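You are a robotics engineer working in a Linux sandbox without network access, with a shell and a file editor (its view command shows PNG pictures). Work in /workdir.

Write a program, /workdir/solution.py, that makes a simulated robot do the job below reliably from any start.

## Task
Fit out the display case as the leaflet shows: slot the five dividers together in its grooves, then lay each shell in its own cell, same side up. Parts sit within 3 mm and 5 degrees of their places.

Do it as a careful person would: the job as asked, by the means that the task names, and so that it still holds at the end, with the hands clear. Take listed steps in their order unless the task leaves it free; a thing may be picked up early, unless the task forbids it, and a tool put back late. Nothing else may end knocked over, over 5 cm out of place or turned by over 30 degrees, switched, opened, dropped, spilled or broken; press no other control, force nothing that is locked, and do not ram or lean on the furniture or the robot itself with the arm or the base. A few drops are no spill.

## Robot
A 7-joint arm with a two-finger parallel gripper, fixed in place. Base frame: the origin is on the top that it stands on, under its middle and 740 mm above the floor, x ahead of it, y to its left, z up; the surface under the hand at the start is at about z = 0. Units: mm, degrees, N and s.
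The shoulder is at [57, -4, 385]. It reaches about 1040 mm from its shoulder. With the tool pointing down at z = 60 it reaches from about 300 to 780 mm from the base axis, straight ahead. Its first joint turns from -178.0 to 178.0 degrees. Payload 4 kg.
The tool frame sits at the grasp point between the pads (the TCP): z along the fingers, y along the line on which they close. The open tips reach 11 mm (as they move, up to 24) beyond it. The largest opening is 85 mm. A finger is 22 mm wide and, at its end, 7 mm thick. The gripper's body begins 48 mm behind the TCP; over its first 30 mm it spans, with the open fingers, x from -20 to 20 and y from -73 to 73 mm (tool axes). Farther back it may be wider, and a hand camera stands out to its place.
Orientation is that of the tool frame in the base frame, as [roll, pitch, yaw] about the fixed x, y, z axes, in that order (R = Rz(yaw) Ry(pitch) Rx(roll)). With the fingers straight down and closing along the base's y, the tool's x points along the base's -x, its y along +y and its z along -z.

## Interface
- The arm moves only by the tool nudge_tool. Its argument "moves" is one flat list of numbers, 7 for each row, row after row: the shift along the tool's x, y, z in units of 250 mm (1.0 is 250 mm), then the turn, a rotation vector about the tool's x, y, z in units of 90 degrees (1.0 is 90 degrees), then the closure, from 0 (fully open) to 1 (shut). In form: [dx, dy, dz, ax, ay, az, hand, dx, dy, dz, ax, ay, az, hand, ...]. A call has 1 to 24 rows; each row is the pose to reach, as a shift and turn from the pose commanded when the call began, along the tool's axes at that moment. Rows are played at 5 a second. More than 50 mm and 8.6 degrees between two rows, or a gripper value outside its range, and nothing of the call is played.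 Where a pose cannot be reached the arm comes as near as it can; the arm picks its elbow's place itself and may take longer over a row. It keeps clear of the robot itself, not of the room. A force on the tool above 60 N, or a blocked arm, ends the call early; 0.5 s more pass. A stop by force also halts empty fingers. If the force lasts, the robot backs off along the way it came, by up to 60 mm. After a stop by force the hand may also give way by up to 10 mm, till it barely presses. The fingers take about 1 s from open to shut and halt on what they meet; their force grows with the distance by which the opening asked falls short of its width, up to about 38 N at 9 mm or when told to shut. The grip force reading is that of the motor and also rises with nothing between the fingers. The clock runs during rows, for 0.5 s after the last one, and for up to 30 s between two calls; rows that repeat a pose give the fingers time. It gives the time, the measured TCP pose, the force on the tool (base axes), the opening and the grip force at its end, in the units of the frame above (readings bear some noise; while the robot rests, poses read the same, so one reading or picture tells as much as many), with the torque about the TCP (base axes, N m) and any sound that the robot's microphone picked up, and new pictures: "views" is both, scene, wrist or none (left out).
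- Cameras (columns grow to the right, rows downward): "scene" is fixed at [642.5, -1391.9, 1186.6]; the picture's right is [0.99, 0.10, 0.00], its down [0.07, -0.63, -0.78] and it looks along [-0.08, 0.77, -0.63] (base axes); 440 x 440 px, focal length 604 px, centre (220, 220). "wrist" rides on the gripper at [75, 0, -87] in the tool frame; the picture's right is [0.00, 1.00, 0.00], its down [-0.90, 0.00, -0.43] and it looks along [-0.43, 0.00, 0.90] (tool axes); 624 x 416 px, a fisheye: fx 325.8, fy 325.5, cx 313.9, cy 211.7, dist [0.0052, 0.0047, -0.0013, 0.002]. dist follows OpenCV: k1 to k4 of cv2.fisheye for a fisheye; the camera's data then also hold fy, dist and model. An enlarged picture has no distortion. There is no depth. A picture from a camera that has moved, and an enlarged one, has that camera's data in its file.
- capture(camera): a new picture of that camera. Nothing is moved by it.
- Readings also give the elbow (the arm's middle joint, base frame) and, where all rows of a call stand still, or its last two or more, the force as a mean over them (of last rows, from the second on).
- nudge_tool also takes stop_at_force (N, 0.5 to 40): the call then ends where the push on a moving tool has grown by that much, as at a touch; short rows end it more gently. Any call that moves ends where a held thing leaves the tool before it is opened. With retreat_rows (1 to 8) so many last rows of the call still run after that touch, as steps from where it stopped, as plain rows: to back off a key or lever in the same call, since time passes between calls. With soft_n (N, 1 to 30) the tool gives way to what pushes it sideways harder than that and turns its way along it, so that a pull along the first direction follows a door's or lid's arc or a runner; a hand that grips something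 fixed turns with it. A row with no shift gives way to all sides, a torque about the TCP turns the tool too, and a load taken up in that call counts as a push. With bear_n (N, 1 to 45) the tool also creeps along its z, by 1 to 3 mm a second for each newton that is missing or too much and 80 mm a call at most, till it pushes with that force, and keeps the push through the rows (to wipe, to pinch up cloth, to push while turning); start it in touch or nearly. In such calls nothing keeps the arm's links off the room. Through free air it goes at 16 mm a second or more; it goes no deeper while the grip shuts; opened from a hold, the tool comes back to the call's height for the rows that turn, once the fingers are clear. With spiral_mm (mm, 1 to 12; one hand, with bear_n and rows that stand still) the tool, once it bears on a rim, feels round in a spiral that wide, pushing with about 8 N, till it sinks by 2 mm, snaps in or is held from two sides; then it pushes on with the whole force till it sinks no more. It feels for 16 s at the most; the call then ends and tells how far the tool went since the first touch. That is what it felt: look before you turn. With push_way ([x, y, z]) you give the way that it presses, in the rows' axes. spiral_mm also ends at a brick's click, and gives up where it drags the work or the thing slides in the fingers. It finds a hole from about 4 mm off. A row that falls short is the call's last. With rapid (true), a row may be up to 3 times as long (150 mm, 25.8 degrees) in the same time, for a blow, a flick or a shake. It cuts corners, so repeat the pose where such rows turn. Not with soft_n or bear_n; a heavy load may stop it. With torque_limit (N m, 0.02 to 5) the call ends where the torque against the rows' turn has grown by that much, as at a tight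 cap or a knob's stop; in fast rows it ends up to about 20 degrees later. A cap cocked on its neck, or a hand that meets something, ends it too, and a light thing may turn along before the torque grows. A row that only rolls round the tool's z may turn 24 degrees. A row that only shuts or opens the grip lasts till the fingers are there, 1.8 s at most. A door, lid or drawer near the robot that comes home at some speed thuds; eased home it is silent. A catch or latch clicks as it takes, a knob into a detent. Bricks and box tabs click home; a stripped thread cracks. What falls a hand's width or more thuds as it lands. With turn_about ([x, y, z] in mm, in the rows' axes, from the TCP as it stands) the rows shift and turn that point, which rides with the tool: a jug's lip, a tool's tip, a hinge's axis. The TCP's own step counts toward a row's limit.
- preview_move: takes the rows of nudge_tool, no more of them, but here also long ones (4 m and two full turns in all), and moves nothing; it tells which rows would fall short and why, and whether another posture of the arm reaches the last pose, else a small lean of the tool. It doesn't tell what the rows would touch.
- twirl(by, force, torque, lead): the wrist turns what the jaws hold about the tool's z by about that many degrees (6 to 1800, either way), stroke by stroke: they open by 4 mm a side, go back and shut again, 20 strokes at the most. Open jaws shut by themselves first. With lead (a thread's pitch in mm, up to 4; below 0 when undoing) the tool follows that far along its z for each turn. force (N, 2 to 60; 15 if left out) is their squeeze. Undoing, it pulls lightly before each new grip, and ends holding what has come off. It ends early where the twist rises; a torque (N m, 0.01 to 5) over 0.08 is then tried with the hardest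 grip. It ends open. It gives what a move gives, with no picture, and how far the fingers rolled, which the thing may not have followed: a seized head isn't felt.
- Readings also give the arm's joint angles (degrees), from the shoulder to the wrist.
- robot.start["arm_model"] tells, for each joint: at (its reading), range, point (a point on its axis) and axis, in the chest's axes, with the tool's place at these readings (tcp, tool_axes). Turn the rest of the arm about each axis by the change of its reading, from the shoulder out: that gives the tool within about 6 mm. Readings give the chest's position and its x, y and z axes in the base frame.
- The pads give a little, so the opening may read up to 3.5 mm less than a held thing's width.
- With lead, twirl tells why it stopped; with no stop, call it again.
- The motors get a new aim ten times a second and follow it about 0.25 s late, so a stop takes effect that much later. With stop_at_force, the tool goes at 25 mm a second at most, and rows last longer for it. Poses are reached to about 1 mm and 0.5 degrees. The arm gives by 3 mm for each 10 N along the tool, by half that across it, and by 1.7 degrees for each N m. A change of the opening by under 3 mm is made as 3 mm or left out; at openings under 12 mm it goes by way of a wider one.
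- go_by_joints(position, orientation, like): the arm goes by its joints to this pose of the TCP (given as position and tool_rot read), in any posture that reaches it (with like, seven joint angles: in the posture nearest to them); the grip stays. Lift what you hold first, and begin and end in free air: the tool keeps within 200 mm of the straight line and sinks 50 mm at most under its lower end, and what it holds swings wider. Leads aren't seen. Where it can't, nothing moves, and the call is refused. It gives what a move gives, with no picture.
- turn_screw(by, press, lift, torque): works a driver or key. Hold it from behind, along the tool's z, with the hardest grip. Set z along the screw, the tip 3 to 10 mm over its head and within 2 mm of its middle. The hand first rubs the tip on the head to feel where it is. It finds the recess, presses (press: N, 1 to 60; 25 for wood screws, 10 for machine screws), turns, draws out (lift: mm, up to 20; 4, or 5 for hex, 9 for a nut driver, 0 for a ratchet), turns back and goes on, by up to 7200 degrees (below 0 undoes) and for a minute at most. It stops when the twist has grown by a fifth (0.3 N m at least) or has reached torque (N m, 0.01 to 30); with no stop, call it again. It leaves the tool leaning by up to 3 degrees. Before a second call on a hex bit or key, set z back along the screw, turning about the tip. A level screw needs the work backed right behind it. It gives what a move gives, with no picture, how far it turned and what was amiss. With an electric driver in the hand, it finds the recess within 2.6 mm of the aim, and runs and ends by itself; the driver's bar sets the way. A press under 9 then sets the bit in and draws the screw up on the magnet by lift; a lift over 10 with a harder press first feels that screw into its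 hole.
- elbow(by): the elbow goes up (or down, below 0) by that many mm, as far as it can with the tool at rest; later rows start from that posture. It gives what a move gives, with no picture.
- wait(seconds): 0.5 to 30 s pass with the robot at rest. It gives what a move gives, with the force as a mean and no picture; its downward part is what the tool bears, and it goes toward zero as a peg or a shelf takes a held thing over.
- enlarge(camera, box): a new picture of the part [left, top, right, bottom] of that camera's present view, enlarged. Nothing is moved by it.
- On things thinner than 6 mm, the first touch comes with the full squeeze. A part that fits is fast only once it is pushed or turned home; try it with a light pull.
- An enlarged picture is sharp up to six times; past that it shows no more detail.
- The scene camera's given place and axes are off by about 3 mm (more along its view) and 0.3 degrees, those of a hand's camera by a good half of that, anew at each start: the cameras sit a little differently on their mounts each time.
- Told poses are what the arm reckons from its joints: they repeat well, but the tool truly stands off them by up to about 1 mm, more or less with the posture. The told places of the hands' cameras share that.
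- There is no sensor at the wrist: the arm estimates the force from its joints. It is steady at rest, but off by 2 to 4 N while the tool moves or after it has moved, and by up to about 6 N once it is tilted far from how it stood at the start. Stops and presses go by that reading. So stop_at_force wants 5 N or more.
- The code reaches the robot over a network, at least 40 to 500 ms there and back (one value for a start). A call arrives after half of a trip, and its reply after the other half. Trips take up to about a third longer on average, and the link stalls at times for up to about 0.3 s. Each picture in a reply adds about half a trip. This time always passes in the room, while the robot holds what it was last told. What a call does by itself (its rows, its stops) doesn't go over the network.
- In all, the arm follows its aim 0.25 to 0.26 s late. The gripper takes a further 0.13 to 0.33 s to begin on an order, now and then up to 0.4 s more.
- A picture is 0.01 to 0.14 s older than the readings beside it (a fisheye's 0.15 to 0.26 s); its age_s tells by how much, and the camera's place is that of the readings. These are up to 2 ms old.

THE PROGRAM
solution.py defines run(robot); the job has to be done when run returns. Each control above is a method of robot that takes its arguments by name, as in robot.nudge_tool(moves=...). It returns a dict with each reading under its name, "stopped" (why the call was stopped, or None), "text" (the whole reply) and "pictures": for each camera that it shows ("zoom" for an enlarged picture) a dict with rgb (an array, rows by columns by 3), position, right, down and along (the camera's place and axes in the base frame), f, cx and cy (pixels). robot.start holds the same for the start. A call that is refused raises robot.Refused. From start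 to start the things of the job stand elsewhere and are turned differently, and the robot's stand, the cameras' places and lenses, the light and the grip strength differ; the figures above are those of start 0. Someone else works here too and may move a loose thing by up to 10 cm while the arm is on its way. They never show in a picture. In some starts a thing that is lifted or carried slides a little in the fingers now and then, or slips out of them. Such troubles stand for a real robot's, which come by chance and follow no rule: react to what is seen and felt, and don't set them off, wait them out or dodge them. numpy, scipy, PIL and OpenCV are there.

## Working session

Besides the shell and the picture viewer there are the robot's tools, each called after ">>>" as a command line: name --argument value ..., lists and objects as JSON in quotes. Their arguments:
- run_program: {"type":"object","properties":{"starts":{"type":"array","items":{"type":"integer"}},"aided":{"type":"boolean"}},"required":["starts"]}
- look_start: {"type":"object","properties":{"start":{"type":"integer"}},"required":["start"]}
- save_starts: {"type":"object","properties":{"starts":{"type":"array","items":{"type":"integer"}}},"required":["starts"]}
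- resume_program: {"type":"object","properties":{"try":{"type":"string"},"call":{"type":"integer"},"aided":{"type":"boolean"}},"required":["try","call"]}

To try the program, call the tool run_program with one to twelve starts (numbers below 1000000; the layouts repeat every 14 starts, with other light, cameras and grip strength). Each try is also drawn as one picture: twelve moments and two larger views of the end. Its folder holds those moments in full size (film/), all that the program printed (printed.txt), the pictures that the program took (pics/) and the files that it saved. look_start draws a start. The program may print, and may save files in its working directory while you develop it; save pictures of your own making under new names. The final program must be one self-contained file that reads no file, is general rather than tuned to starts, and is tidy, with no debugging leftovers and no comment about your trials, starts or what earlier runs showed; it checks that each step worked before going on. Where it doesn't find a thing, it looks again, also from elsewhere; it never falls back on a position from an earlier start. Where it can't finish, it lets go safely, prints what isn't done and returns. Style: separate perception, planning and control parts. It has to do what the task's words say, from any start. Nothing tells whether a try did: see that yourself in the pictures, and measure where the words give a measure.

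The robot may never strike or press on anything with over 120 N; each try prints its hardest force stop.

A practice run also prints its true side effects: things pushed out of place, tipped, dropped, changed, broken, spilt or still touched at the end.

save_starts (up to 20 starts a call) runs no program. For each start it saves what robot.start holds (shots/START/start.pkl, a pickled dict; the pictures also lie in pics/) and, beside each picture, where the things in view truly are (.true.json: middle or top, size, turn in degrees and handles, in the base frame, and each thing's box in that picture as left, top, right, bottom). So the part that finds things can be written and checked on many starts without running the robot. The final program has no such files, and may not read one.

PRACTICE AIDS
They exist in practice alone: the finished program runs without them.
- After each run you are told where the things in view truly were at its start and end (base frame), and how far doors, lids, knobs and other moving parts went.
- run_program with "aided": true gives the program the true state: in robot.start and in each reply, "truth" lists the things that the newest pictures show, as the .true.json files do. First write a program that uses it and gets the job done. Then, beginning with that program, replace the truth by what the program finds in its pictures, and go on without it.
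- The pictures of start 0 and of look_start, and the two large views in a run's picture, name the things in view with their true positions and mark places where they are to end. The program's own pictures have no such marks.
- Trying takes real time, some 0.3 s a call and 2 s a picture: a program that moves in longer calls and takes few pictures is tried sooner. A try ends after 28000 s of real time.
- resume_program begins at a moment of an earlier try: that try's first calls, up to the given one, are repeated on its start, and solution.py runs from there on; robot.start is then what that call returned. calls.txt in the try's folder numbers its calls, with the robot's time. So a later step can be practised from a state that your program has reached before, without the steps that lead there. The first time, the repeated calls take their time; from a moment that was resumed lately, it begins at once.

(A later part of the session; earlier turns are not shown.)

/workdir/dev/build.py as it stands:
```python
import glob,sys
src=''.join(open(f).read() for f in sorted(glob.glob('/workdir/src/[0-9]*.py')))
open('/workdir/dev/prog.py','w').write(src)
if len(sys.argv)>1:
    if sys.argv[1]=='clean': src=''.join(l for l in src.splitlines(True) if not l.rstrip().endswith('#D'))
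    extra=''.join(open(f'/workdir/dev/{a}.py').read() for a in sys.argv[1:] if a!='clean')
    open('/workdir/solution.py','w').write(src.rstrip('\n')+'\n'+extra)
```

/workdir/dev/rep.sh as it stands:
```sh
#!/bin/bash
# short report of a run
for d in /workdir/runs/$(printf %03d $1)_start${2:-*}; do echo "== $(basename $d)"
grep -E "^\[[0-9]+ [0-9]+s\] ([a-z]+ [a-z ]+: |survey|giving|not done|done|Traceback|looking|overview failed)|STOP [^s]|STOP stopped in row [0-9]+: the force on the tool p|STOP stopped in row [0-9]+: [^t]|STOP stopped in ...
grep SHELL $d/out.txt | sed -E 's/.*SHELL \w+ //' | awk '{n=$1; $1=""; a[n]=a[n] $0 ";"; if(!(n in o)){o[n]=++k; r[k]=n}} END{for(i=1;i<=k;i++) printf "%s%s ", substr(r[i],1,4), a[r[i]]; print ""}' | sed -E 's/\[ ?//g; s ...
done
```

```bash
cd /workdir; cat src/80_shells.py; cd dev; N=8 ./rep.sh 37 | grep -v "^scal" | grep -v parked | cut -c1-130 | grep -v "met something above"
```

```text
# ---------------------------------------------------------------------------------------------
# Control: shells
# ---------------------------------------------------------------------------------------------

SEARCH_HEIGHT, SEARCH_SPAN = 330.0, 160.0
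INSPECTION_HEIGHT = 190.0
SHELL_LIFT, SHELL_CLEARANCE, NUDGE_LIFT = 45.0, 26.0, 4.0
SQUEEZE = 9.0

# Errors (shift, turn) that pass right after a shell is laid, and in a later check.
AIMED, PASSABLE = (1.5, 2.2), (2.2, 3.5)


class ShellLayer:
    """Lays the shells in their cells.

    `laid` holds those last seen or let go there, `loose` the frames of the others.
    `yaws` keeps track of how each is turned, since one that looks the same from several sides doesn't show it.
    """

    def __init__(self, bench):
        self.bench, self.arm = bench, bench.arm
        self.laid, self.loose, self.yaws = set(), {}, {}
        self.carried = 0

    def lay_all(self):
        """Goes over all shells until a round finds each in its place; gives those that are not."""
        self._start_afresh()
        for tolerance in (AIMED, PASSABLE, PASSABLE, PASSABLE):
            before = self.carried
            astray = [shell for shell in SHELLS if not self._lay(shell, tolerance)]
            if self.carried == before:
                break
        return astray

    def _lay(self, shell, tolerance):
        """Looks at the shell and moves it until it lies in its place."""
        let_go = None
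        for tries_left in range(5, -1, -1):
            try:
                frame, goal = self._locate(shell), self._goal(shell)
                shift, twist = np.linalg.norm(frame.at - goal.at), abs(wrap(frame.yaw - goal.yaw))
                if shift < 30: print('SHELL', shell.name, (goal.inverse() * frame).at[:2].round(1), round(wrap(frame.yaw - goal.yaw), 1))  #D
                limit = tolerance if tries_left > 1 else PASSABLE
                if shift < limit[0] and twist < limit[1]:
                    return True
                if tries_left == 0 or self._cell_is_taken(shell):
                    return False
                if let_go and shift < 6.0 and twist < 20.0:
                    let_go = self._nudge(shell, frame, ShellGrip(frame.inverse() * let_go.hand, let_go.width))
                else:
                    let_go = self._move(shell, frame)
            except Failure as failure:
                print(f"{shell.name}: {failure}")
                let_go = None
                self._start_afresh()
        return False

    def _start_afresh(self):
        try:
            self.bench.set_down_load()
            self.bench.go_to_hub(self.bench.case.yaw - 90.0)
            self.arm.open_to(FULL_OPENING)
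            self.bench.overview()
        except Failure as failure:
            print(f"looking again: {failure}")

    def _goal(self, shell):
        return self.bench.case * shell.cell

    def _in_cell(self, shell, point):
        return np.abs(self._goal(shell).local(point)[:2]).max() < CELL_PITCH / 2

    def _note(self, shell, frame):
        """Records where a shell lies; None if that is not known."""
        self.laid.discard(shell)
        self.loose.pop(shell, None)
        if frame is not None and self._in_cell(shell, frame.at):
            self.laid.add(shell)
        elif frame is not None:
            self.loose[shell] = frame

    def _note_let_go(self, shell, frame):
        self.yaws[shell] = frame.yaw
        self._note(shell, Pose.flat(*frame.at[:2], frame.yaw, shell.level))

    def _cell_is_taken(self, shell):
        return any(self._inspect(other, frame.at) for other, frame in list(self.loose.items())
                   if other is not shell and self._in_cell(shell, frame.at))

    def _obstacles(self, shell):
        others = [frame.world(other.outline[0]) for other, frame in self.loose.items() if other is not shell]
        return np.vstack([self.bench.obstacles(), *others])

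    def _inspect(self, shell, point):
        """The shell's exact frame if it lies at `point`, else None. In the case, the view also gives the case's."""
        bench = self.bench
        view = bench.look_down_at(point, INSPECTION_HEIGHT)
        if np.all(np.abs(bench.case.local(point)[:2]) < CASE_INSIDE) and not bench.refit_case(view, 1.5):
            raise Failure("the case is not where it was")
        frame = fit_shell(self.arm.look_closer(view, point, 36.0), shell, bench.felt, point)
        if frame is not None:
            known = self.yaws.get(shell, bench.case.yaw)
            self.yaws[shell] = known + wrap(frame.yaw - known, shell.period)
            frame = Pose.flat(*frame.at[:2], self.yaws[shell], shell.level)
        self._note(shell, frame)
        return frame

    def _locate(self, shell):
        """Looks where the shell was, then round there, then over the tray, the case and the table before them."""
        bench = self.bench
        last = self._goal(shell) if shell in self.laid else self.loose.get(shell)
        if last is not None:
            frame = self._inspect(shell, last.at)
            if frame is not None:
                return frame
            bench.overview()
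        places = [bench.tray.at, bench.case.at] + [bench.case.world([u, -200.0, 0.0]) for u in (250.0, 50.0)]
        avoid = bench.obstacles()
        for centre in ([last.at] if last else []) + places:
            view = bench.look_down_at(centre, SEARCH_HEIGHT)
            for _ in range(2):
                score, rough = self._search(view, centre, shell, avoid)
                frame = self._inspect(shell, rough.at) if score > 0.25 else None
                if frame is not None:
                    return frame
                avoid = np.vstack([avoid, rough.world(0.5 * shell.outline[0])])
        raise Failure("it is nowhere to be seen")

    def _search(self, view, centre, shell, avoid):
        """The best match of the shell in a wide view. Other shells that show clearly are noted on the way."""
        found = find_shells(view, self.bench.felt, centre, SEARCH_SPAN, self.bench.leaflet, avoid)
        print('  search', centre.round(), *[f'{s.name.split()[1]} {v[0]:.2f}' for s, v in found.items()])  #D
        for other, (score, frame) in found.items():
            if other is not shell and other not in self.laid and score > (0.5 if other in self.loose else 0.36):
                self._note(other, frame)
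        return found[shell]

    def _choose_grip(self, shell, frame, goal):
        self.arm.raise_elbow()
        for grip in islice(shell_grips(shell, frame, goal, self.bench.leaflet, self._obstacles(shell)), 30):
            pick, place = frame * grip.hand, goal * grip.hand
            above = pick.raised(SHELL_LIFT)
            if self.arm.can_reach([above, pick, above, place.raised(SHELL_LIFT), place]):
                print('   grip', shell.name, round(grip.hand.heading), round(np.degrees(np.arcsin(grip.hand.axes[2, 0]))), round(grip.width, 1))  #D
                return grip
        return None

    def _move(self, shell, frame):
        """Brings the shell into its cell, or else to a place from where that can be done."""
        grip = self._choose_grip(shell, frame, self._goal(shell))
        if grip:
            return self._carry(shell, frame, grip)
        for place in islice(relay_places(frame, self.bench.tray, self.loose.values()), 6):
            grip = self._choose_grip(shell, frame, place)
            if grip:
                print('   RELAY', place.at.round())  #D
                self._pick(shell, frame, grip)
                self._put_aside(shell, place, grip)
                return None
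        raise Failure("no grip is in reach")

    def _carry(self, shell, frame, grip):
        """Brings the shell into its cell; gives the grip as it stood in the room on letting go."""
        arm, bench = self.arm, self.bench
        self._pick(shell, frame, grip)
        try:
            arm.travel([arm.aim.raised(SHELL_LIFT)], 12.0)
            for _ in range(3):
                arm.travel([(self._goal(shell) * grip.hand).raised(SHELL_LIFT)])
                if bench.refit_case(arm.look(), 1.5):
                    hand = self._goal(shell) * grip.hand
                    arm.travel([hand.raised(SHELL_CLEARANCE)])
                    return self._set_down(shell, hand, grip)
                bench.overview()
            raise Failure("the case keeps moving")
        except Failure:
            self._put_aside(shell, frame, grip)
            raise

    def _nudge(self, shell, frame, grip):
        """Takes the shell just as it was let go, so that it doesn't turn in the jaws, and moves it by its error."""
        self._pick(shell, frame, grip)
        hand = self._goal(shell) * grip.hand
        self.arm.travel([self.arm.aim.raised(NUDGE_LIFT), hand.raised(NUDGE_LIFT)], 4.0)
        return self._set_down(shell, hand, grip)

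    def _pick(self, shell, frame, grip):
        arm, hand = self.arm, frame * grip.hand
        arm.open_to(room_to_open(hand, grip.width, self._obstacles(shell)) or grip.width + 2.0)
        arm.travel([hand.raised(SHELL_LIFT), hand.raised(SHELL_CLEARANCE)])
        if not arm.lower_to(hand, 3.0):
            self._note(shell, None)
            raise Failure("the fingers met something on their way down")
        arm.open_to(grip.width - SQUEEZE)
        self.carried += 1
        print('   gripped', round(arm.opening - grip.width, 1), arm.force, (arm.pose.at - hand.at).round(1), arm.joints)  #D
        if not arm.is_holding:
            raise Failure("the fingers missed it")

    def _set_down(self, shell, hand, grip):
        arm = self.arm
        arm.lower_to(hand.raised(-0.5), 2.0, 6.0)
        print('   placed', round(arm.opening - grip.width, 1), arm.force, (arm.pose.at - hand.at).round(1), arm.joints)  #D
        if not arm.is_holding:
            raise Failure("it has slipped out of the fingers")
        if arm.pose.at[2] > hand.at[2] + 10.0:
            raise Failure("it met something on its way down")
        let_go = ShellGrip(Pose([*arm.pose.at[:2], hand.at[2]], hand.axes), grip.width)
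        self._note_let_go(shell, hand * grip.hand.inverse())
        arm.open_to(min(room_to_open(hand, grip.width, self._obstacles(shell)) or grip.width + 2.0, grip.width + 7.0))
        arm.travel([hand.raised(SHELL_LIFT)], 12.0)
        return let_go

    def _put_aside(self, shell, frame, grip):
        """Lays a held shell down at `frame`; one that has fallen is to be sought below the hand."""
        arm, hand = self.arm, frame * grip.hand
        if arm.is_holding:
            arm.rise_to(hand.at[2] + SHELL_LIFT)
            arm.travel([hand.raised(SHELL_LIFT), hand.raised(SHELL_CLEARANCE)])
            self._set_down(shell, hand, grip)
        else:
            self._note_let_go(shell, arm.pose * grip.hand.inverse())
== 037_start533
[608 788s] done
== 037_start539
[628 834s] done
== 037_start551
[193 287s] middle short divider: it hasn't stayed in its grooves
[243 368s] middle short divider: it doesn't stand where it did

== 037_start552
[220 268s]   STOP REACH [124.  225.3  48.4] [121.4 225.2  44.2] [ 29.5  58.  -22.6 129.2  -3.6  17.8 140.3]
[221 269s]   STOP REACH [124.5 225.5  48.4] [121.4 225.2  44.2] [ 29.5  57.9 -22.6 129.2  -3.5  17.8 140.3]
[222 271s] right short divider: the arm can't get down to it
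[690 888s] done
== 037_start553
[88 97s]   STOP stopped in row 4: the held thing left the tool; the commanded pose is now the measured one [357.7 115.3  60.8] [35
[88 97s] front long divider: the arm stopped on its way
[494 624s] cream turret: the fingers missed it
[688 851s] done
== 037_start554
[69 112s]   STOP stopped in row 4: the held thing left the tool; the commanded pose is now the measured one [207.1 122.1  70. ] [2
[69 112s] front long divider: the arm stopped on its way
[486 801s] cream turret: the fingers missed it
[692 1118s] done
== 037_start555
[615 927s] done
== 037_start556
[143 173s]   STOP stopped in row 4: the held thing left the tool; the commanded pose is now the measured one [305.  216.9 121.6] [
[143 173s] left short divider: the arm stopped on its way
[653 907s]   STOP stopped in row 7: the held thing left the tool; the commanded pose is now the measured one [ 514.3 -149.5   83. 
```

```bash
cd /workdir; awk -F'[[ ]' '$2>=636 && $2<=715' runs/037_start556/out.txt | cut -c1-210; echo; awk -F'[[ ]' '$2>=484 && $2<=520' runs/037_start553/out.txt | cut -c1-210;  echo; awk -F'[[ ]' '$2>=476 && $2<=510' runs/037_start554/out.txt | cut -c1-210; grep -l "left the tool" runs/0{2,3}*/out.txt | while read f; do echo $f $(grep "left the tool" $f | cut -d' ' -f1) $(grep -m1 -n SHELL $f | cut -d: -f2 | cut -d' ' -f1); done
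```

```text
[640 887s]    case [0.4  0.14] -0.04 0.84
[641 887s]    fit green urchin [379.3 -50.2] 31.7 0.62 0.96
[641 887s] SHELL green urchin [-0.6  0.4] 0.8
[645 893s]    fit tiger cowrie [ 741.8 -281.6] 6.1 0.71 1.0
[647 894s]    grip tiger cowrie -138 18 25.0
[651 903s]    gripped -0.9 [ 1.5 -0.2  1.6] [0.3 0.7 0.3] [-37.6  85.3 -38.4  28.7  22.5  66.3  74. ]
[653 907s]   STOP stopped in row 7: the held thing left the tool; the commanded pose is now the measured one [ 514.3 -149.5   83. ] [418.4 -90.8  82.3] [-38.4  48.2 -18.1 115.2  18.7   4.7  24. ]
[653 907s] tiger cowrie: the arm stopped on its way
[661 915s]    rack [-4.49 -1.28] 0.47 0.7
[661 915s] overview 0.47 0.92 (489.0, -64.0, -41.1) (246.0, 165.0, -46.5) (679.0, -255.0, -45.0) (-198.0, 164.0, 0.8)
[664 918s]    case [ 0.88 -1.05] -0.12 0.88
[665 918s]    fit tiger cowrie [ 522.9 -147.9] 82.4 0.14 0.52
[669 922s]    rack [-4.58 -0.72] 0.55 0.64
[669 922s] overview 0.46 0.92 (488.0, -64.0, -41.2) (246.0, 166.0, -46.5) (676.0, -257.0, -45.0) (-198.0, 166.0, 0.5)
[672 924s]   search [ 521. -148.   18.] urchin 0.77 snail 0.74 turret 0.66 clam 0.65 periwinkle 0.60 mussel 0.59 turban 0.47 cowrie 0.45 cockle 0.20 conch 0.14 whelk 0.04 scallop 0.00
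[676 936s]    fit tiger cowrie [ 603.5 -198.5] 35.5 0.68 0.99
[678 938s]    grip tiger cowrie 78 -14 25.3
[682 946s]    gripped -1.2 [0.4 1.  1.3] [-0.5 -0.2 -0.4] [-22.6  69.1   6.6  60.  -17.3  63.  -31.3]
[685 950s]    case [ 1.33 -0.86] -0.06 0.64
[687 953s]    placed -1.8 [2.4 0.9 0.7] [-0.1  0.2 -0.3] [-45.9  55.9 -28.5 127.5 -61.2 -11.8 -52. ]
[695 962s]    case [0.44 0.09] -0.06 0.9
[696 962s]    fit tiger cowrie [427.1 -89.4] -35.3 0.68 0.98
[696 962s] SHELL tiger cowrie [0.1 2.7] 6.0
[700 972s]    gripped -2.2 [0.7 0.5 1.9] [ 0.3 -0.   0. ] [-46.4  56.1 -29.3 127.5 -62.7 -12.6 -50.2]
[702 974s]    placed -2.2 [ 0.7 -0.1  1.9] [-0.  -0.2  0.1] [-49.4  58.  -34.  128.9 -61.1 -18.3 -56.7]
[708 987s]    case [-0.68 -0.13] 0.17 0.71
[709 987s]    fit tiger cowrie [425.5 -91.6] -40.1 0.68 0.95
[709 987s] SHELL tiger cowrie [0.9 0.3] 1.0
[713 993s]    fit pink conch [ 608.9 -323.6] -3.0 0.88 1.0
[715 994s]    grip pink conch -133 0 25.1

[484 609s]    fit violet snail [355.3 300.4] 0.4 0.72 0.97
[484 609s] SHELL violet snail [-0.6  1.3] 0.4
[488 615s]    fit cream turret [723.9 264. ] 40.2 0.69 1.0
[490 616s]    grip cream turret -133 10 16.5
[494 624s]    gripped -9.2 [ 1.7 -1.9 -1.3] [-0.5 -0.  -0.4] [ 10.4  79.1 -25.8  38.9  18.1  61.3  63.8]
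[494 624s] cream turret: the fingers missed it
[502 633s]    rack [-5.22  1.06] -0.18 0.89
[502 633s] overview 0.64 0.75 (386.0, 300.0, -0.0) (76.0, 303.0, 2.8) (660.0, 298.0, 0.0) (-160.0, 172.0, -1.9)
[506 637s]    fit cream turret [732.8 255.8] -51.5 0.01 0.24
[510 641s]    rack [-5.19 -0.23] -0.22 0.92
[510 641s] overview 0.64 0.73 (385.0, 300.0, 0.0) (76.0, 303.0, 2.8) (659.0, 296.0, 0.0) (-162.0, 174.0, -2.2)
[513 645s]   search [724. 264.  16.] conch 0.75 turret 0.74 urchin 0.74 cowrie 0.63 periwinkle 0.62 turban 0.59 mussel 0.37 cockle 0.26 snail 0.23 clam 0.16 scallop 0.06 whelk 0.04
[517 654s]    fit cream turret [661.2 327.1] 48.8 0.8 1.0
[519 655s]    grip cream turret -133 0 16.5

[476 782s]    fit violet snail [469.6 -54.6] -45.1 0.65 0.98
[476 782s] SHELL violet snail [0.6 0. ] -0.1
[480 789s]    fit cream turret [ 697.9 -325.8] -5.2 0.77 1.0
[482 791s]    grip cream turret -133 10 16.5
[486 801s]    gripped -9.0 [-0.5 -1.7  0.5] [-0.2  0.1 -0.1] [-38.9  80.3 -29.   36.9  21.3  63.1  66.4]
[486 801s] cream turret: the fingers missed it
[494 812s]    rack [-6.16  1.49] -0.49 0.78
[494 812s] overview 0.62 0.82 (490.0, -75.0, -45.0) (239.0, 154.0, -28.5) (675.0, -258.0, -46.0) (-234.0, 186.0, -0.3)
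[498 816s]    fit cream turret [ 708.7 -335.9] -111.5 0.0 0.08
[502 822s]    rack [-6.08  1.64] -0.51 0.79
[502 822s] overview 0.63 0.94 (491.0, -74.0, -44.9) (239.0, 154.0, -28.5) (675.0, -257.0, -45.0) (-234.0, 186.0, -0.3)
[505 827s]   search [ 698. -326.   16.] conch 0.75 urchin 0.74 turret 0.66 cowrie 0.63 periwinkle 0.63 turban 0.53 mussel 0.36 cockle 0.14 clam 0.07 scallop 0.06 snail 0.05 whelk 0.04
[509 837s]    fit cream turret [ 713.3 -230.9] 5.3 0.71 1.0
runs/020_start304/out.txt [31
runs/023_start301/out.txt [185
runs/024_start403/out.txt [109 [326
runs/024_start404/out.txt [219
runs/024_start405/out.txt [200 [384
runs/024_start408/out.txt [30 [373
runs/024_start410/out.txt [78 [325
runs/027_start414/out.txt [212
runs/031_start414/out.txt [159
runs/034_start509/out.txt [31 [383
runs/035_start521/out.txt [155 [409
runs/036_start533/out.txt [220
runs/036_start535/out.txt [228 [391
runs/036_start537/out.txt [60 [228 [380
runs/036_start538/out.txt [30 [138 [461
runs/036_start539/out.txt [209
runs/037_start553/out.txt [88 [379
runs/037_start554/out.txt [69 [346
runs/037_start556/out.txt [143 [653 [449
```

```bash
cd /workdir/dev; python3 build.py harness
```

```text
(no output)
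```

>>> run_program --starts '[551,561,562,563,564,565,566,567,568,569,570,571]'

```text
start 551: the program ran to its end; ended at 951 s after 626 calls; force stops 0; side effects: none; picture: runs/038_start551/film.png
truly, at the start (base frame, mm): display case middle [455.0, -71.0, 20.0], turned -48.0 degrees; long divider middle [218.0, 140.0, 19.0], turned -48.0 degrees; long divider middle [278.0, 193.0, 19.0], turned -48.0 degrees; short divider middle [189.0, 113.0, 19.0], turned -48.0 degrees; short divider middle [248.0, 166.0, 19.0], turned -48.0 degrees; short divider middle [308.0, 220.0, 19.0], turned -48.0 degrees; scallop shell middle [697.0, -236.0, 16.0], turned 29.0 degrees; cockle shell middle [655.0, -369.0, 19.0], turned 44.0 degrees; mussel shell middle [696.0, -147.0, 16.0], turned 53.0 degrees; clam shell middle [654.0, -280.0, 16.0], turned 68.0 degrees; whelk shell middle [786.0, -238.0, 18.0], turned 27.0 degrees; snail shell middle [564.0, -279.0, 19.0], turned 20.0 degrees; turret shell middle [699.0, -325.0, 16.0], turned 55.0 degrees; periwinkle shell middle [741.0, -193.0, 18.0], turned 40.0 degrees; urchin shell middle [608.0, -235.0, 18.0], turned 31.0 degrees; tiger cowrie shell middle [743.0, -282.0, 18.0], turned 66.0 degrees
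truly, at the end (base frame, mm): display case middle [455.0, -71.0, 20.0], turned -48.0 degrees; long divider middle [444.0, -81.0, 19.0], turned -48.0 degrees; long divider middle [489.0, -40.0, 19.0], turned -48.0 degrees; short divider middle [507.0, -106.0, 19.0], turned 42.0 degrees; short divider middle [467.0, -60.0, 19.0], turned 42.0 degrees; short divider middle [426.0, -15.0, 19.0], turned 42.0 degrees; scallop shell middle [451.0, 48.0, 16.0], turned 11.0 degrees; cockle shell middle [492.0, 2.0, 19.0], turned 12.0 degrees; mussel shell middle [533.0, -43.0, 16.0], turned 12.0 degrees; clam shell middle [573.0, -89.0, 16.0], turned 11.0 degrees; whelk shell middle [404.0, 7.0, 18.0], turned 12.0 degrees; snail shell middle [446.0, -39.0, 19.0], turned 12.0 degrees; turret shell middle [486.0, -84.0, 16.0], turned 12.0 degrees; periwinkle shell middle [527.0, -129.0, 18.0], turned 12.0 degrees; urchin shell middle [360.0, -33.0, 18.0], turned 9.0 degrees; tiger cowrie shell middle [400.0, -79.0, 18.0], turned 10.0 degrees
[625 947s] SHELL teal turban [0.4 0.4] 1.3
[626 951s] done

start 561: the program ran to its end; ended at 744 s after 577 calls; force stops 0; side effects: none; picture: runs/038_start561/film.png
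truly, at the start (base frame, mm): display case middle [465.0, -75.0, 20.0], turned -41.0 degrees; long divider middle [213.0, 135.0, 19.0], turned -23.0 degrees; long divider middle [244.0, 208.0, 19.0], turned -23.0 degrees; short divider middle [198.0, 98.0, 19.0], turned -23.0 degrees; short divider middle [229.0, 171.0, 19.0], turned -23.0 degrees; short divider middle [260.0, 245.0, 19.0], turned -23.0 degrees; scallop shell middle [697.0, -236.0, 16.0], turned 29.0 degrees; cockle shell middle [655.0, -369.0, 19.0], turned 44.0 degrees; mussel shell middle [696.0, -147.0, 16.0], turned 53.0 degrees; clam shell middle [654.0, -280.0, 16.0], turned 68.0 degrees; whelk shell middle [786.0, -238.0, 18.0], turned 27.0 degrees; snail shell middle [564.0, -279.0, 19.0], turned 20.0 degrees; turret shell middle [699.0, -325.0, 16.0], turned 55.0 degrees; periwinkle shell middle [741.0, -193.0, 18.0], turned 40.0 degrees; urchin shell middle [608.0, -235.0, 18.0], turned 31.0 degrees; tiger cowrie shell middle [743.0, -282.0, 18.0], turned 66.0 degrees
truly, at the end (base frame, mm): display case middle [465.0, -75.0, 20.0], turned -41.0 degrees; long divider middle [455.0, -87.0, 19.0], turned -41.0 degrees; long divider middle [495.0, -41.0, 19.0], turned -41.0 degrees; short divider middle [521.0, -104.0, 19.0], turned 49.0 degrees; short divider middle [475.0, -64.0, 19.0], turned 49.0 degrees; short divider middle [429.0, -24.0, 19.0], turned 49.0 degrees; scallop shell middle [446.0, 42.0, 16.0], turned 19.0 degrees; cockle shell middle [492.0, 2.0, 19.0], turned 19.0 degrees; mussel shell middle [538.0, -37.0, 16.0], turned 20.0 degrees; clam shell middle [585.0, -78.0, 16.0], turned 18.0 degrees; whelk shell middle [407.0, -4.0, 18.0], turned 17.0 degrees; snail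 shell middle [453.0, -45.0, 19.0], turned 18.0 degrees; turret shell middle [498.0, -83.0, 16.0], turned 18.0 degrees; periwinkle shell middle [545.0, -124.0, 18.0], turned 18.0 degrees; urchin shell middle [367.0, -50.0, 18.0], turned 19.0 degrees; tiger cowrie shell middle [412.0, -90.0, 18.0], turned 18.0 degrees
[576 740s] SHELL teal turban [0.2 1.1] -0.1
[577 744s] done

start 562: the program ran to its end; ended at 1145 s after 698 calls; force stops 0; side effects: none; picture: runs/038_start562/film.png
truly, at the start (base frame, mm): display case middle [373.0, 286.0, 20.0], turned -2.0 degrees; long divider middle [73.0, 258.0, 19.0], turned 1.0 degrees; long divider middle [71.0, 338.0, 19.0], turned 1.0 degrees; short divider middle [74.0, 218.0, 19.0], turned 1.0 degrees; short divider middle [72.0, 298.0, 19.0], turned 1.0 degrees; short divider middle [71.0, 378.0, 19.0], turned 1.0 degrees; scallop shell middle [660.0, 326.0, 16.0], turned 74.0 degrees; cockle shell middle [724.0, 202.0, 19.0], turned 89.0 degrees; mussel shell middle [596.0, 388.0, 16.0], turned 98.0 degrees; clam shell middle [660.0, 264.0, 16.0], turned 113.0 degrees; whelk shell middle [724.0, 388.0, 18.0], turned 72.0 degrees; snail shell middle [596.0, 202.0, 19.0], turned 65.0 degrees; turret shell middle [724.0, 264.0, 16.0], turned 100.0 degrees; periwinkle shell middle [660.0, 388.0, 18.0], turned 85.0 degrees; urchin shell middle [596.0, 264.0, 18.0], turned 76.0 degrees; tiger cowrie shell middle [724.0, 326.0, 18.0], turned 111.0 degrees
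truly, at the end (base frame, mm): display case middle [373.0, 286.0, 20.0], turned -2.0 degrees; long divider middle [373.0, 271.0, 19.0], turned -2.0 degrees; long divider middle [375.0, 332.0, 19.0], turned -2.0 degrees; short divider middle [435.0, 299.0, 19.0], turned 88.0 degrees; short divider middle [374.0, 301.0, 19.0], turned 88.0 degrees; short divider middle [313.0, 303.0, 19.0], turned 88.0 degrees; scallop shell middle [284.0, 366.0, 16.0], turned 56.0 degrees; cockle shell middle [346.0, 364.0, 19.0], turned 58.0 degrees; mussel shell middle [406.0, 362.0, 16.0], turned 57.0 degrees; clam shell middle [467.0, 358.0, 16.0], turned 57.0 degrees; whelk shell middle [283.0, 304.0, 18.0], turned 56.0 degrees; snail shell middle [344.0, 302.0, 19.0], turned 58.0 degrees; turret shell middle [403.0, 299.0, 16.0], turned 58.0 degrees; periwinkle shell middle [465.0, 298.0, 18.0], turned 58.0 degrees; urchin shell middle [280.0, 244.0, 18.0], turned 58.0 degrees; tiger cowrie shell middle [341.0, 241.0, 18.0], turned 57.0 degrees
[697 1140s] SHELL teal turban [-1.8  0.5] 0.8
[698 1144s] done

start 563: the program ran to its end; ended at 911 s after 631 calls; force stops 0; side effects: none; picture: runs/038_start563/film.png
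truly, at the start (base frame, mm): display case middle [465.0, -59.0, 20.0], turned -45.0 degrees; long divider middle [211.0, 160.0, 19.0], turned -47.0 degrees; long divider middle [270.0, 215.0, 19.0], turned -47.0 degrees; short divider middle [182.0, 133.0, 19.0], turned -47.0 degrees; short divider middle [241.0, 187.0, 19.0], turned -47.0 degrees; short divider middle [299.0, 242.0, 19.0], turned -47.0 degrees; scallop shell middle [697.0, -236.0, 16.0], turned 29.0 degrees; cockle shell middle [655.0, -369.0, 19.0], turned 44.0 degrees; mussel shell middle [696.0, -147.0, 16.0], turned 53.0 degrees; clam shell middle [654.0, -280.0, 16.0], turned 68.0 degrees; whelk shell middle [786.0, -238.0, 18.0], turned 27.0 degrees; snail shell middle [564.0, -279.0, 19.0], turned 20.0 degrees; turret shell middle [699.0, -325.0, 16.0], turned 55.0 degrees; periwinkle shell middle [741.0, -193.0, 18.0], turned 40.0 degrees; urchin shell middle [608.0, -235.0, 18.0], turned 31.0 degrees; tiger cowrie shell middle [743.0, -282.0, 18.0], turned 66.0 degrees
truly, at the end (base frame, mm): display case middle [466.0, -59.0, 20.0], turned -45.0 degrees; long divider middle [456.0, -69.0, 19.0], turned -45.0 degrees; long divider middle [499.0, -26.0, 19.0], turned -45.0 degrees; short divider middle [520.0, -91.0, 19.0], turned 45.0 degrees; short divider middle [477.0, -48.0, 19.0], turned 45.0 degrees; short divider middle [434.0, -4.0, 19.0], turned 45.0 degrees; scallop shell middle [456.0, 59.0, 16.0], turned 14.0 degrees; cockle shell middle [499.0, 16.0, 19.0], turned 15.0 degrees; mussel shell middle [542.0, -27.0, 16.0], turned 15.0 degrees; clam shell middle [585.0, -70.0, 16.0], turned 14.0 degrees; whelk shell middle [412.0, 16.0, 18.0], turned 14.0 degrees; snail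 shell middle [455.0, -27.0, 19.0], turned 15.0 degrees; turret shell middle [498.0, -70.0, 16.0], turned 15.0 degrees; periwinkle shell middle [541.0, -114.0, 18.0], turned 15.0 degrees; urchin shell middle [369.0, -26.0, 18.0], turned 15.0 degrees; tiger cowrie shell middle [413.0, -70.0, 18.0], turned 14.0 degrees
[630 907s] SHELL teal turban [-0.3 -0.1] 0.6
[631 911s] done

start 564: the program ran to its end; ended at 933 s after 652 calls; force stops 0; side effects: none; picture: runs/038_start564/film.png
truly, at the start (base frame, mm): display case middle [465.0, -82.0, 20.0], turned -48.0 degrees; long divider middle [219.0, 114.0, 19.0], turned -45.0 degrees; long divider middle [275.0, 170.0, 19.0], turned -45.0 degrees; short divider middle [190.0, 86.0, 19.0], turned -45.0 degrees; short divider middle [247.0, 142.0, 19.0], turned -45.0 degrees; short divider middle [303.0, 199.0, 19.0], turned -45.0 degrees; scallop shell middle [697.0, -236.0, 16.0], turned 29.0 degrees; cockle shell middle [655.0, -369.0, 19.0], turned 44.0 degrees; mussel shell middle [696.0, -147.0, 16.0], turned 53.0 degrees; clam shell middle [654.0, -280.0, 16.0], turned 68.0 degrees; whelk shell middle [786.0, -238.0, 18.0], turned 27.0 degrees; snail shell middle [564.0, -279.0, 19.0], turned 20.0 degrees; turret shell middle [699.0, -325.0, 16.0], turned 55.0 degrees; periwinkle shell middle [741.0, -193.0, 18.0], turned 40.0 degrees; urchin shell middle [608.0, -235.0, 18.0], turned 31.0 degrees; tiger cowrie shell middle [743.0, -282.0, 18.0], turned 66.0 degrees
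truly, at the end (base frame, mm): display case middle [465.0, -82.0, 20.0], turned -48.0 degrees; long divider middle [454.0, -92.0, 19.0], turned -48.0 degrees; long divider middle [500.0, -51.0, 19.0], turned -48.0 degrees; short divider middle [518.0, -117.0, 19.0], turned 42.0 degrees; short divider middle [477.0, -72.0, 19.0], turned 42.0 degrees; short divider middle [436.0, -27.0, 19.0], turned 42.0 degrees; scallop shell middle [460.0, 36.0, 16.0], turned 11.0 degrees; cockle shell middle [502.0, -9.0, 19.0], turned 13.0 degrees; mussel shell middle [543.0, -53.0, 16.0], turned 13.0 degrees; clam shell middle [583.0, -100.0, 16.0], turned 11.0 degrees; whelk shell middle [416.0, -4.0, 18.0], turned 10.0 degrees; snail shell middle [457.0, -50.0, 19.0], turned 12.0 degrees; turret shell middle [497.0, -94.0, 16.0], turned 12.0 degrees; periwinkle shell middle [538.0, -140.0, 18.0], turned 13.0 degrees; urchin shell middle [370.0, -45.0, 18.0], turned 12.0 degrees; tiger cowrie shell middle [411.0, -90.0, 18.0], turned 10.0 degrees
[651 929s] SHELL teal turban [0.  0.6] -0.2
[652 933s] done

start 565: the program ran to its end; ended at 1166 s after 864 calls; force stops 0; side effects: none; picture: runs/038_start565/film.png
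truly, at the start (base frame, mm): display case middle [455.0, -71.0, 20.0], turned -48.0 degrees; long divider middle [218.0, 140.0, 19.0], turned -48.0 degrees; long divider middle [278.0, 193.0, 19.0], turned -48.0 degrees; short divider middle [189.0, 113.0, 19.0], turned -48.0 degrees; short divider middle [248.0, 166.0, 19.0], turned -48.0 degrees; short divider middle [308.0, 220.0, 19.0], turned -48.0 degrees; scallop shell middle [697.0, -236.0, 16.0], turned 29.0 degrees; cockle shell middle [655.0, -369.0, 19.0], turned 44.0 degrees; mussel shell middle [696.0, -147.0, 16.0], turned 53.0 degrees; clam shell middle [654.0, -280.0, 16.0], turned 68.0 degrees; whelk shell middle [786.0, -238.0, 18.0], turned 27.0 degrees; snail shell middle [564.0, -279.0, 19.0], turned 20.0 degrees; turret shell middle [699.0, -325.0, 16.0], turned 55.0 degrees; periwinkle shell middle [741.0, -193.0, 18.0], turned 40.0 degrees; urchin shell middle [608.0, -235.0, 18.0], turned 31.0 degrees; tiger cowrie shell middle [743.0, -282.0, 18.0], turned 66.0 degrees
truly, at the end (base frame, mm): display case middle [454.0, -71.0, 20.0], turned -48.0 degrees; long divider middle [444.0, -81.0, 19.0], turned -48.0 degrees; long divider middle [488.0, -40.0, 19.0], turned -48.0 degrees; short divider middle [507.0, -105.0, 19.0], turned 42.0 degrees; short divider middle [466.0, -60.0, 19.0], turned 42.0 degrees; short divider middle [425.0, -15.0, 19.0], turned 42.0 degrees; scallop shell middle [449.0, 48.0, 16.0], turned 11.0 degrees; cockle shell middle [491.0, 2.0, 19.0], turned 12.0 degrees; mussel shell middle [532.0, -43.0, 16.0], turned 12.0 degrees; clam shell middle [572.0, -89.0, 16.0], turned 11.0 degrees; whelk shell middle [404.0, 7.0, 18.0], turned 12.0 degrees; snail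 shell middle [446.0, -40.0, 19.0], turned 11.0 degrees; turret shell middle [487.0, -83.0, 16.0], turned 12.0 degrees; periwinkle shell middle [527.0, -128.0, 18.0], turned 12.0 degrees; urchin shell middle [360.0, -34.0, 18.0], turned 13.0 degrees; tiger cowrie shell middle [400.0, -80.0, 18.0], turned 11.0 degrees
[863 1163s] SHELL teal turban [-1.1  0.6] -0.5
[864 1166s] done

start 566: the program ran to its end; ended at 970 s after 782 calls; force stops 0; side effects: none; picture: runs/038_start566/film.png
truly, at the start (base frame, mm): display case middle [376.0, 269.0, 20.0], turned 7.0 degrees; long divider middle [30.0, 261.0, 19.0], turned 2.0 degrees; long divider middle [27.0, 341.0, 19.0], turned 2.0 degrees; short divider middle [32.0, 221.0, 19.0], turned 2.0 degrees; short divider middle [28.0, 301.0, 19.0], turned 2.0 degrees; short divider middle [25.0, 381.0, 19.0], turned 2.0 degrees; scallop shell middle [660.0, 326.0, 16.0], turned 74.0 degrees; cockle shell middle [724.0, 202.0, 19.0], turned 89.0 degrees; mussel shell middle [596.0, 388.0, 16.0], turned 98.0 degrees; clam shell middle [660.0, 264.0, 16.0], turned 113.0 degrees; whelk shell middle [724.0, 388.0, 18.0], turned 72.0 degrees; snail shell middle [596.0, 202.0, 19.0], turned 65.0 degrees; turret shell middle [724.0, 264.0, 16.0], turned 100.0 degrees; periwinkle shell middle [660.0, 388.0, 18.0], turned 85.0 degrees; urchin shell middle [596.0, 264.0, 18.0], turned 76.0 degrees; tiger cowrie shell middle [724.0, 326.0, 18.0], turned 111.0 degrees
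truly, at the end (base frame, mm): display case middle [376.0, 269.0, 20.0], turned 7.0 degrees; long divider middle [378.0, 254.0, 19.0], turned 7.0 degrees; long divider middle [370.0, 315.0, 19.0], turned 7.0 degrees; short divider middle [435.0, 293.0, 19.0], turned 97.0 degrees; short divider middle [374.0, 285.0, 19.0], turned 97.0 degrees; short divider middle [314.0, 277.0, 19.0], turned 97.0 degrees; scallop shell middle [275.0, 333.0, 16.0], turned 67.0 degrees; cockle shell middle [337.0, 340.0, 19.0], turned 68.0 degrees; mussel shell middle [395.0, 349.0, 16.0], turned 68.0 degrees; clam shell middle [457.0, 356.0, 16.0], turned 66.0 degrees; whelk shell middle [284.0, 273.0, 18.0], turned 66.0 degrees; snail shell middle [343.0, 280.0, 19.0], turned 69.0 degrees; turret shell middle [405.0, 288.0, 16.0], turned 68.0 degrees; periwinkle shell middle [465.0, 296.0, 18.0], turned 67.0 degrees; urchin shell middle [291.0, 210.0, 18.0], turned 68.0 degrees; tiger cowrie shell middle [352.0, 221.0, 18.0], turned 66.0 degrees
[781 966s] SHELL teal turban [-0.5 -1.9] -0.1
[782 970s] done

start 567: the program ran to its end; ended at 839 s after 653 calls; force stops 0; side effects: none; picture: runs/038_start567/film.png
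truly, at the start (base frame, mm): display case middle [386.0, 284.0, 20.0], turned 0.0 degrees; long divider middle [80.0, 263.0, 19.0], turned 3.0 degrees; long divider middle [76.0, 343.0, 19.0], turned 3.0 degrees; short divider middle [81.0, 223.0, 19.0], turned 3.0 degrees; short divider middle [78.0, 303.0, 19.0], turned 3.0 degrees; short divider middle [74.0, 383.0, 19.0], turned 3.0 degrees; scallop shell middle [660.0, 326.0, 16.0], turned 74.0 degrees; cockle shell middle [724.0, 202.0, 19.0], turned 89.0 degrees; mussel shell middle [596.0, 388.0, 16.0], turned 98.0 degrees; clam shell middle [660.0, 264.0, 16.0], turned 113.0 degrees; whelk shell middle [724.0, 388.0, 18.0], turned 72.0 degrees; snail shell middle [596.0, 202.0, 19.0], turned 65.0 degrees; turret shell middle [724.0, 264.0, 16.0], turned 100.0 degrees; periwinkle shell middle [660.0, 388.0, 18.0], turned 85.0 degrees; urchin shell middle [596.0, 264.0, 18.0], turned 76.0 degrees; tiger cowrie shell middle [724.0, 326.0, 18.0], turned 111.0 degrees
truly, at the end (base frame, mm): display case middle [386.0, 284.0, 20.0], turned 0.0 degrees; long divider middle [386.0, 269.0, 19.0], turned 0.0 degrees; long divider middle [386.0, 330.0, 19.0], turned 0.0 degrees; short divider middle [447.0, 299.0, 19.0], turned 90.0 degrees; short divider middle [386.0, 300.0, 19.0], turned 90.0 degrees; short divider middle [325.0, 300.0, 19.0], turned 90.0 degrees; scallop shell middle [294.0, 360.0, 16.0], turned 59.0 degrees; cockle shell middle [356.0, 360.0, 19.0], turned 60.0 degrees; mussel shell middle [416.0, 361.0, 16.0], turned 58.0 degrees; clam shell middle [477.0, 361.0, 16.0], turned 59.0 degrees; whelk shell middle [295.0, 300.0, 18.0], turned 60.0 degrees; snail shell middle [356.0,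 299.0, 19.0], turned 59.0 degrees; turret shell middle [416.0, 299.0, 16.0], turned 60.0 degrees; periwinkle shell middle [477.0, 300.0, 18.0], turned 61.0 degrees; urchin shell middle [295.0, 239.0, 18.0], turned 57.0 degrees; tiger cowrie shell middle [357.0, 239.0, 18.0], turned 60.0 degrees
[652 836s] SHELL teal turban [ 0.7 -0.2] -0.4
[653 839s] done

start 568: the program ran to its end; ended at 950 s after 588 calls; force stops 0; side effects: none; picture: runs/038_start568/film.png
truly, at the start (base frame, mm): display case middle [480.0, -86.0, 20.0], turned -45.0 degrees; long divider middle [219.0, 115.0, 19.0], turned -28.0 degrees; long divider middle [257.0, 186.0, 19.0], turned -28.0 degrees; short divider middle [200.0, 80.0, 19.0], turned -28.0 degrees; short divider middle [238.0, 151.0, 19.0], turned -28.0 degrees; short divider middle [276.0, 221.0, 19.0], turned -28.0 degrees; scallop shell middle [697.0, -236.0, 16.0], turned 29.0 degrees; cockle shell middle [655.0, -369.0, 19.0], turned 44.0 degrees; mussel shell middle [696.0, -147.0, 16.0], turned 53.0 degrees; clam shell middle [654.0, -280.0, 16.0], turned 68.0 degrees; whelk shell middle [786.0, -238.0, 18.0], turned 27.0 degrees; snail shell middle [564.0, -279.0, 19.0], turned 20.0 degrees; turret shell middle [699.0, -325.0, 16.0], turned 55.0 degrees; periwinkle shell middle [741.0, -193.0, 18.0], turned 40.0 degrees; urchin shell middle [608.0, -235.0, 18.0], turned 31.0 degrees; tiger cowrie shell middle [743.0, -282.0, 18.0], turned 66.0 degrees
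truly, at the end (base frame, mm): display case middle [480.0, -86.0, 20.0], turned -45.0 degrees; long divider middle [469.0, -96.0, 19.0], turned -45.0 degrees; long divider middle [512.0, -53.0, 19.0], turned -45.0 degrees; short divider middle [534.0, -118.0, 19.0], turned 45.0 degrees; short divider middle [491.0, -75.0, 19.0], turned 45.0 degrees; short divider middle [447.0, -32.0, 19.0], turned 45.0 degrees; scallop shell middle [468.0, 32.0, 16.0], turned 15.0 degrees; cockle shell middle [513.0, -11.0, 19.0], turned 16.0 degrees; mussel shell middle [556.0, -53.0, 16.0], turned 15.0 degrees; clam shell middle [599.0, -97.0, 16.0], turned 15.0 degrees; whelk shell middle [426.0, -11.0, 18.0], turned 15.0 degrees; snail shell middle [470.0, -55.0, 19.0], turned 14.0 degrees; turret shell middle [512.0, -97.0, 16.0], turned 15.0 degrees; periwinkle shell middle [556.0, -140.0, 18.0], turned 16.0 degrees; urchin shell middle [384.0, -55.0, 18.0], turned 16.0 degrees; tiger cowrie shell middle [426.0, -98.0, 18.0], turned 14.0 degrees
[587 946s] SHELL teal turban [0.2 0.6] 0.1
[588 950s] done

start 569: the program ran to its end; ended at 821 s after 637 calls; force stops 0; side effects: none; picture: runs/038_start569/film.png
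truly, at the start (base frame, mm): display case middle [466.0, -72.0, 20.0], turned -47.0 degrees; long divider middle [199.0, 164.0, 19.0], turned -44.0 degrees; long divider middle [254.0, 222.0, 19.0], turned -44.0 degrees; short divider middle [171.0, 135.0, 19.0], turned -44.0 degrees; short divider middle [226.0, 193.0, 19.0], turned -44.0 degrees; short divider middle [281.0, 251.0, 19.0], turned -44.0 degrees; scallop shell middle [697.0, -236.0, 16.0], turned 29.0 degrees; cockle shell middle [655.0, -369.0, 19.0], turned 44.0 degrees; mussel shell middle [696.0, -147.0, 16.0], turned 53.0 degrees; clam shell middle [654.0, -280.0, 16.0], turned 68.0 degrees; whelk shell middle [786.0, -238.0, 18.0], turned 27.0 degrees; snail shell middle [564.0, -279.0, 19.0], turned 20.0 degrees; turret shell middle [699.0, -325.0, 16.0], turned 55.0 degrees; periwinkle shell middle [741.0, -193.0, 18.0], turned 40.0 degrees; urchin shell middle [608.0, -235.0, 18.0], turned 31.0 degrees; tiger cowrie shell middle [743.0, -282.0, 18.0], turned 66.0 degrees
truly, at the end (base frame, mm): display case middle [466.0, -72.0, 20.0], turned -47.0 degrees; long divider middle [455.0, -81.0, 19.0], turned -47.0 degrees; long divider middle [500.0, -40.0, 19.0], turned -47.0 degrees; short divider middle [519.0, -106.0, 19.0], turned 43.0 degrees; short divider middle [477.0, -61.0, 19.0], turned 43.0 degrees; short divider middle [437.0, -16.0, 19.0], turned 43.0 degrees; scallop shell middle [460.0, 47.0, 16.0], turned 11.0 degrees; cockle shell middle [501.0, 3.0, 19.0], turned 13.0 degrees; mussel shell middle [542.0, -42.0, 16.0], turned 14.0 degrees; clam shell middle [584.0, -88.0, 16.0], turned 12.0 degrees; whelk shell middle [415.0, 6.0, 18.0], turned 12.0 degrees; snail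 shell middle [456.0, -40.0, 19.0], turned 12.0 degrees; turret shell middle [498.0, -83.0, 16.0], turned 13.0 degrees; periwinkle shell middle [540.0, -129.0, 18.0], turned 12.0 degrees; urchin shell middle [371.0, -35.0, 18.0], turned 13.0 degrees; tiger cowrie shell middle [412.0, -80.0, 18.0], turned 11.0 degrees
[636 818s] SHELL teal turban [-0.3 -0.5] 0.9
[637 821s] done

start 570: the program ran to its end; ended at 966 s after 577 calls; force stops 0; side effects: none; picture: runs/038_start570/film.png
truly, at the start (base frame, mm): display case middle [478.0, -77.0, 20.0], turned -41.0 degrees; long divider middle [217.0, 135.0, 19.0], turned -47.0 degrees; long divider middle [276.0, 190.0, 19.0], turned -47.0 degrees; short divider middle [188.0, 108.0, 19.0], turned -47.0 degrees; short divider middle [246.0, 163.0, 19.0], turned -47.0 degrees; short divider middle [305.0, 217.0, 19.0], turned -47.0 degrees; scallop shell middle [697.0, -236.0, 16.0], turned 29.0 degrees; cockle shell middle [655.0, -369.0, 19.0], turned 44.0 degrees; mussel shell middle [696.0, -147.0, 16.0], turned 53.0 degrees; clam shell middle [654.0, -280.0, 16.0], turned 68.0 degrees; whelk shell middle [786.0, -238.0, 18.0], turned 27.0 degrees; snail shell middle [564.0, -279.0, 19.0], turned 20.0 degrees; turret shell middle [699.0, -325.0, 16.0], turned 55.0 degrees; periwinkle shell middle [741.0, -193.0, 18.0], turned 40.0 degrees; urchin shell middle [608.0, -235.0, 18.0], turned 31.0 degrees; tiger cowrie shell middle [743.0, -282.0, 18.0], turned 66.0 degrees
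truly, at the end (base frame, mm): display case middle [478.0, -77.0, 20.0], turned -41.0 degrees; long divider middle [468.0, -88.0, 19.0], turned -41.0 degrees; long divider middle [508.0, -43.0, 19.0], turned -41.0 degrees; short divider middle [534.0, -105.0, 19.0], turned 48.0 degrees; short divider middle [488.0, -65.0, 19.0], turned 49.0 degrees; short divider middle [442.0, -25.0, 19.0], turned 49.0 degrees; scallop shell middle [460.0, 41.0, 16.0], turned 17.0 degrees; cockle shell middle [506.0, 0.0, 19.0], turned 19.0 degrees; mussel shell middle [551.0, -40.0, 16.0], turned 18.0 degrees; clam shell middle [598.0, -81.0, 16.0], turned 18.0 degrees; whelk shell middle [420.0, -6.0, 18.0], turned 17.0 degrees; snail shell middle [466.0, -46.0, 19.0], turned 19.0 degrees; turret shell middle [511.0, -86.0, 16.0], turned 19.0 degrees; periwinkle shell middle [557.0, -126.0, 18.0], turned 19.0 degrees; urchin shell middle [379.0, -51.0, 18.0], turned 17.0 degrees; tiger cowrie shell middle [426.0, -91.0, 18.0], turned 18.0 degrees
[576 961s] SHELL teal turban [0.8 0.7] -0.2
[577 966s] done

start 571: the program ran to its end; ended at 862 s after 664 calls; force stops 0; side effects: none; picture: runs/038_start571/film.png
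truly, at the start (base frame, mm): display case middle [467.0, -87.0, 20.0], turned -42.0 degrees; long divider middle [213.0, 154.0, 19.0], turned -40.0 degrees; long divider middle [264.0, 215.0, 19.0], turned -40.0 degrees; short divider middle [188.0, 123.0, 19.0], turned -40.0 degrees; short divider middle [239.0, 184.0, 19.0], turned -40.0 degrees; short divider middle [290.0, 246.0, 19.0], turned -40.0 degrees; scallop shell middle [697.0, -236.0, 16.0], turned 29.0 degrees; cockle shell middle [655.0, -369.0, 19.0], turned 44.0 degrees; mussel shell middle [696.0, -147.0, 16.0], turned 53.0 degrees; clam shell middle [654.0, -280.0, 16.0], turned 68.0 degrees; whelk shell middle [786.0, -238.0, 18.0], turned 27.0 degrees; snail shell middle [564.0, -279.0, 19.0], turned 20.0 degrees; turret shell middle [699.0, -325.0, 16.0], turned 55.0 degrees; periwinkle shell middle [741.0, -193.0, 18.0], turned 40.0 degrees; urchin shell middle [608.0, -235.0, 18.0], turned 31.0 degrees; tiger cowrie shell middle [743.0, -282.0, 18.0], turned 66.0 degrees
truly, at the end (base frame, mm): display case middle [467.0, -87.0, 20.0], turned -42.0 degrees; long divider middle [457.0, -97.0, 19.0], turned -42.0 degrees; long divider middle [498.0, -53.0, 19.0], turned -42.0 degrees; short divider middle [523.0, -116.0, 19.0], turned 48.0 degrees; short divider middle [477.0, -75.0, 19.0], turned 48.0 degrees; short divider middle [432.0, -35.0, 19.0], turned 48.0 degrees; scallop shell middle [450.0, 31.0, 16.0], turned 17.0 degrees; cockle shell middle [496.0, -9.0, 19.0], turned 19.0 degrees; mussel shell middle [541.0, -50.0, 16.0], turned 17.0 degrees; clam shell middle [586.0, -91.0, 16.0], turned 16.0 degrees; whelk shell middle [410.0, -15.0, 18.0], turned 17.0 degrees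; snail shell middle [454.0, -55.0, 19.0], turned 18.0 degrees; turret shell middle [499.0, -96.0, 16.0], turned 18.0 degrees; periwinkle shell middle [545.0, -135.0, 18.0], turned 18.0 degrees; urchin shell middle [368.0, -59.0, 18.0], turned 18.0 degrees; tiger cowrie shell middle [414.0, -101.0, 18.0], turned 17.0 degrees
[663 858s] SHELL teal turban [0.2 1. ] -0.1
[664 862s] done
```

```bash
cd /workdir/dev; N=8 ./rep.sh 38 | grep -v "^scal" | grep -v parked | cut -c1-130
```

```text
== 038_start551
[626 951s] done
== 038_start561
[577 744s] done
== 038_start562
[225 353s]   STOP REACH [133.2 233.3  74.3] [133.9 219.9  72.3] [ 36.7  48.4 -21.4 134.8   1.4  11.4 126.5]
[226 355s] right short divider: the arm can't get down to it
[609 1026s] teal turban: the fingers missed it
[698 1144s] done
== 038_start563
[631 911s] done
== 038_start564
[79 111s]   STOP stopped in row 4: the held thing left the tool; the commanded pose is now the measured one [ 320.8 -174.5  113.4]
[79 111s] front long divider: the arm stopped on its way
[652 933s] done
== 038_start565
[236 304s]   STOP stopped in row 4: the held thing left the tool; the commanded pose is now the measured one [ 327.8 -185.1   61. 
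[236 304s] right short divider: the arm stopped on its way
[308 410s] right short divider: it has shifted in the fingers
== 038_start566
[200 255s]   STOP REACH [124.3 226.7  47.3] [122.  226.6  44.2] [ 30.1  58.  -22.4 128.9  -3.5  17.9 140. ]
[201 256s]   STOP REACH [124.2 226.6  47.2] [122.  226.6  44.2] [ 30.1  58.  -22.4 128.9  -3.5  17.9 140. ]
[202 258s] right short divider: the arm can't get down to it
[782 970s] done
== 038_start567
[653 839s] done
== 038_start568
[352 577s] orange whelk: the fingers missed it
[588 950s] done
== 038_start569
[637 821s] done
== 038_start570
[577 966s] done
== 038_start571
[115 135s]   STOP stopped in row 4: the held thing left the tool; the commanded pose is now the measured one [290.  245.1  69.2] [
[115 135s] left short divider: the arm stopped on its way
[664 862s] done
```

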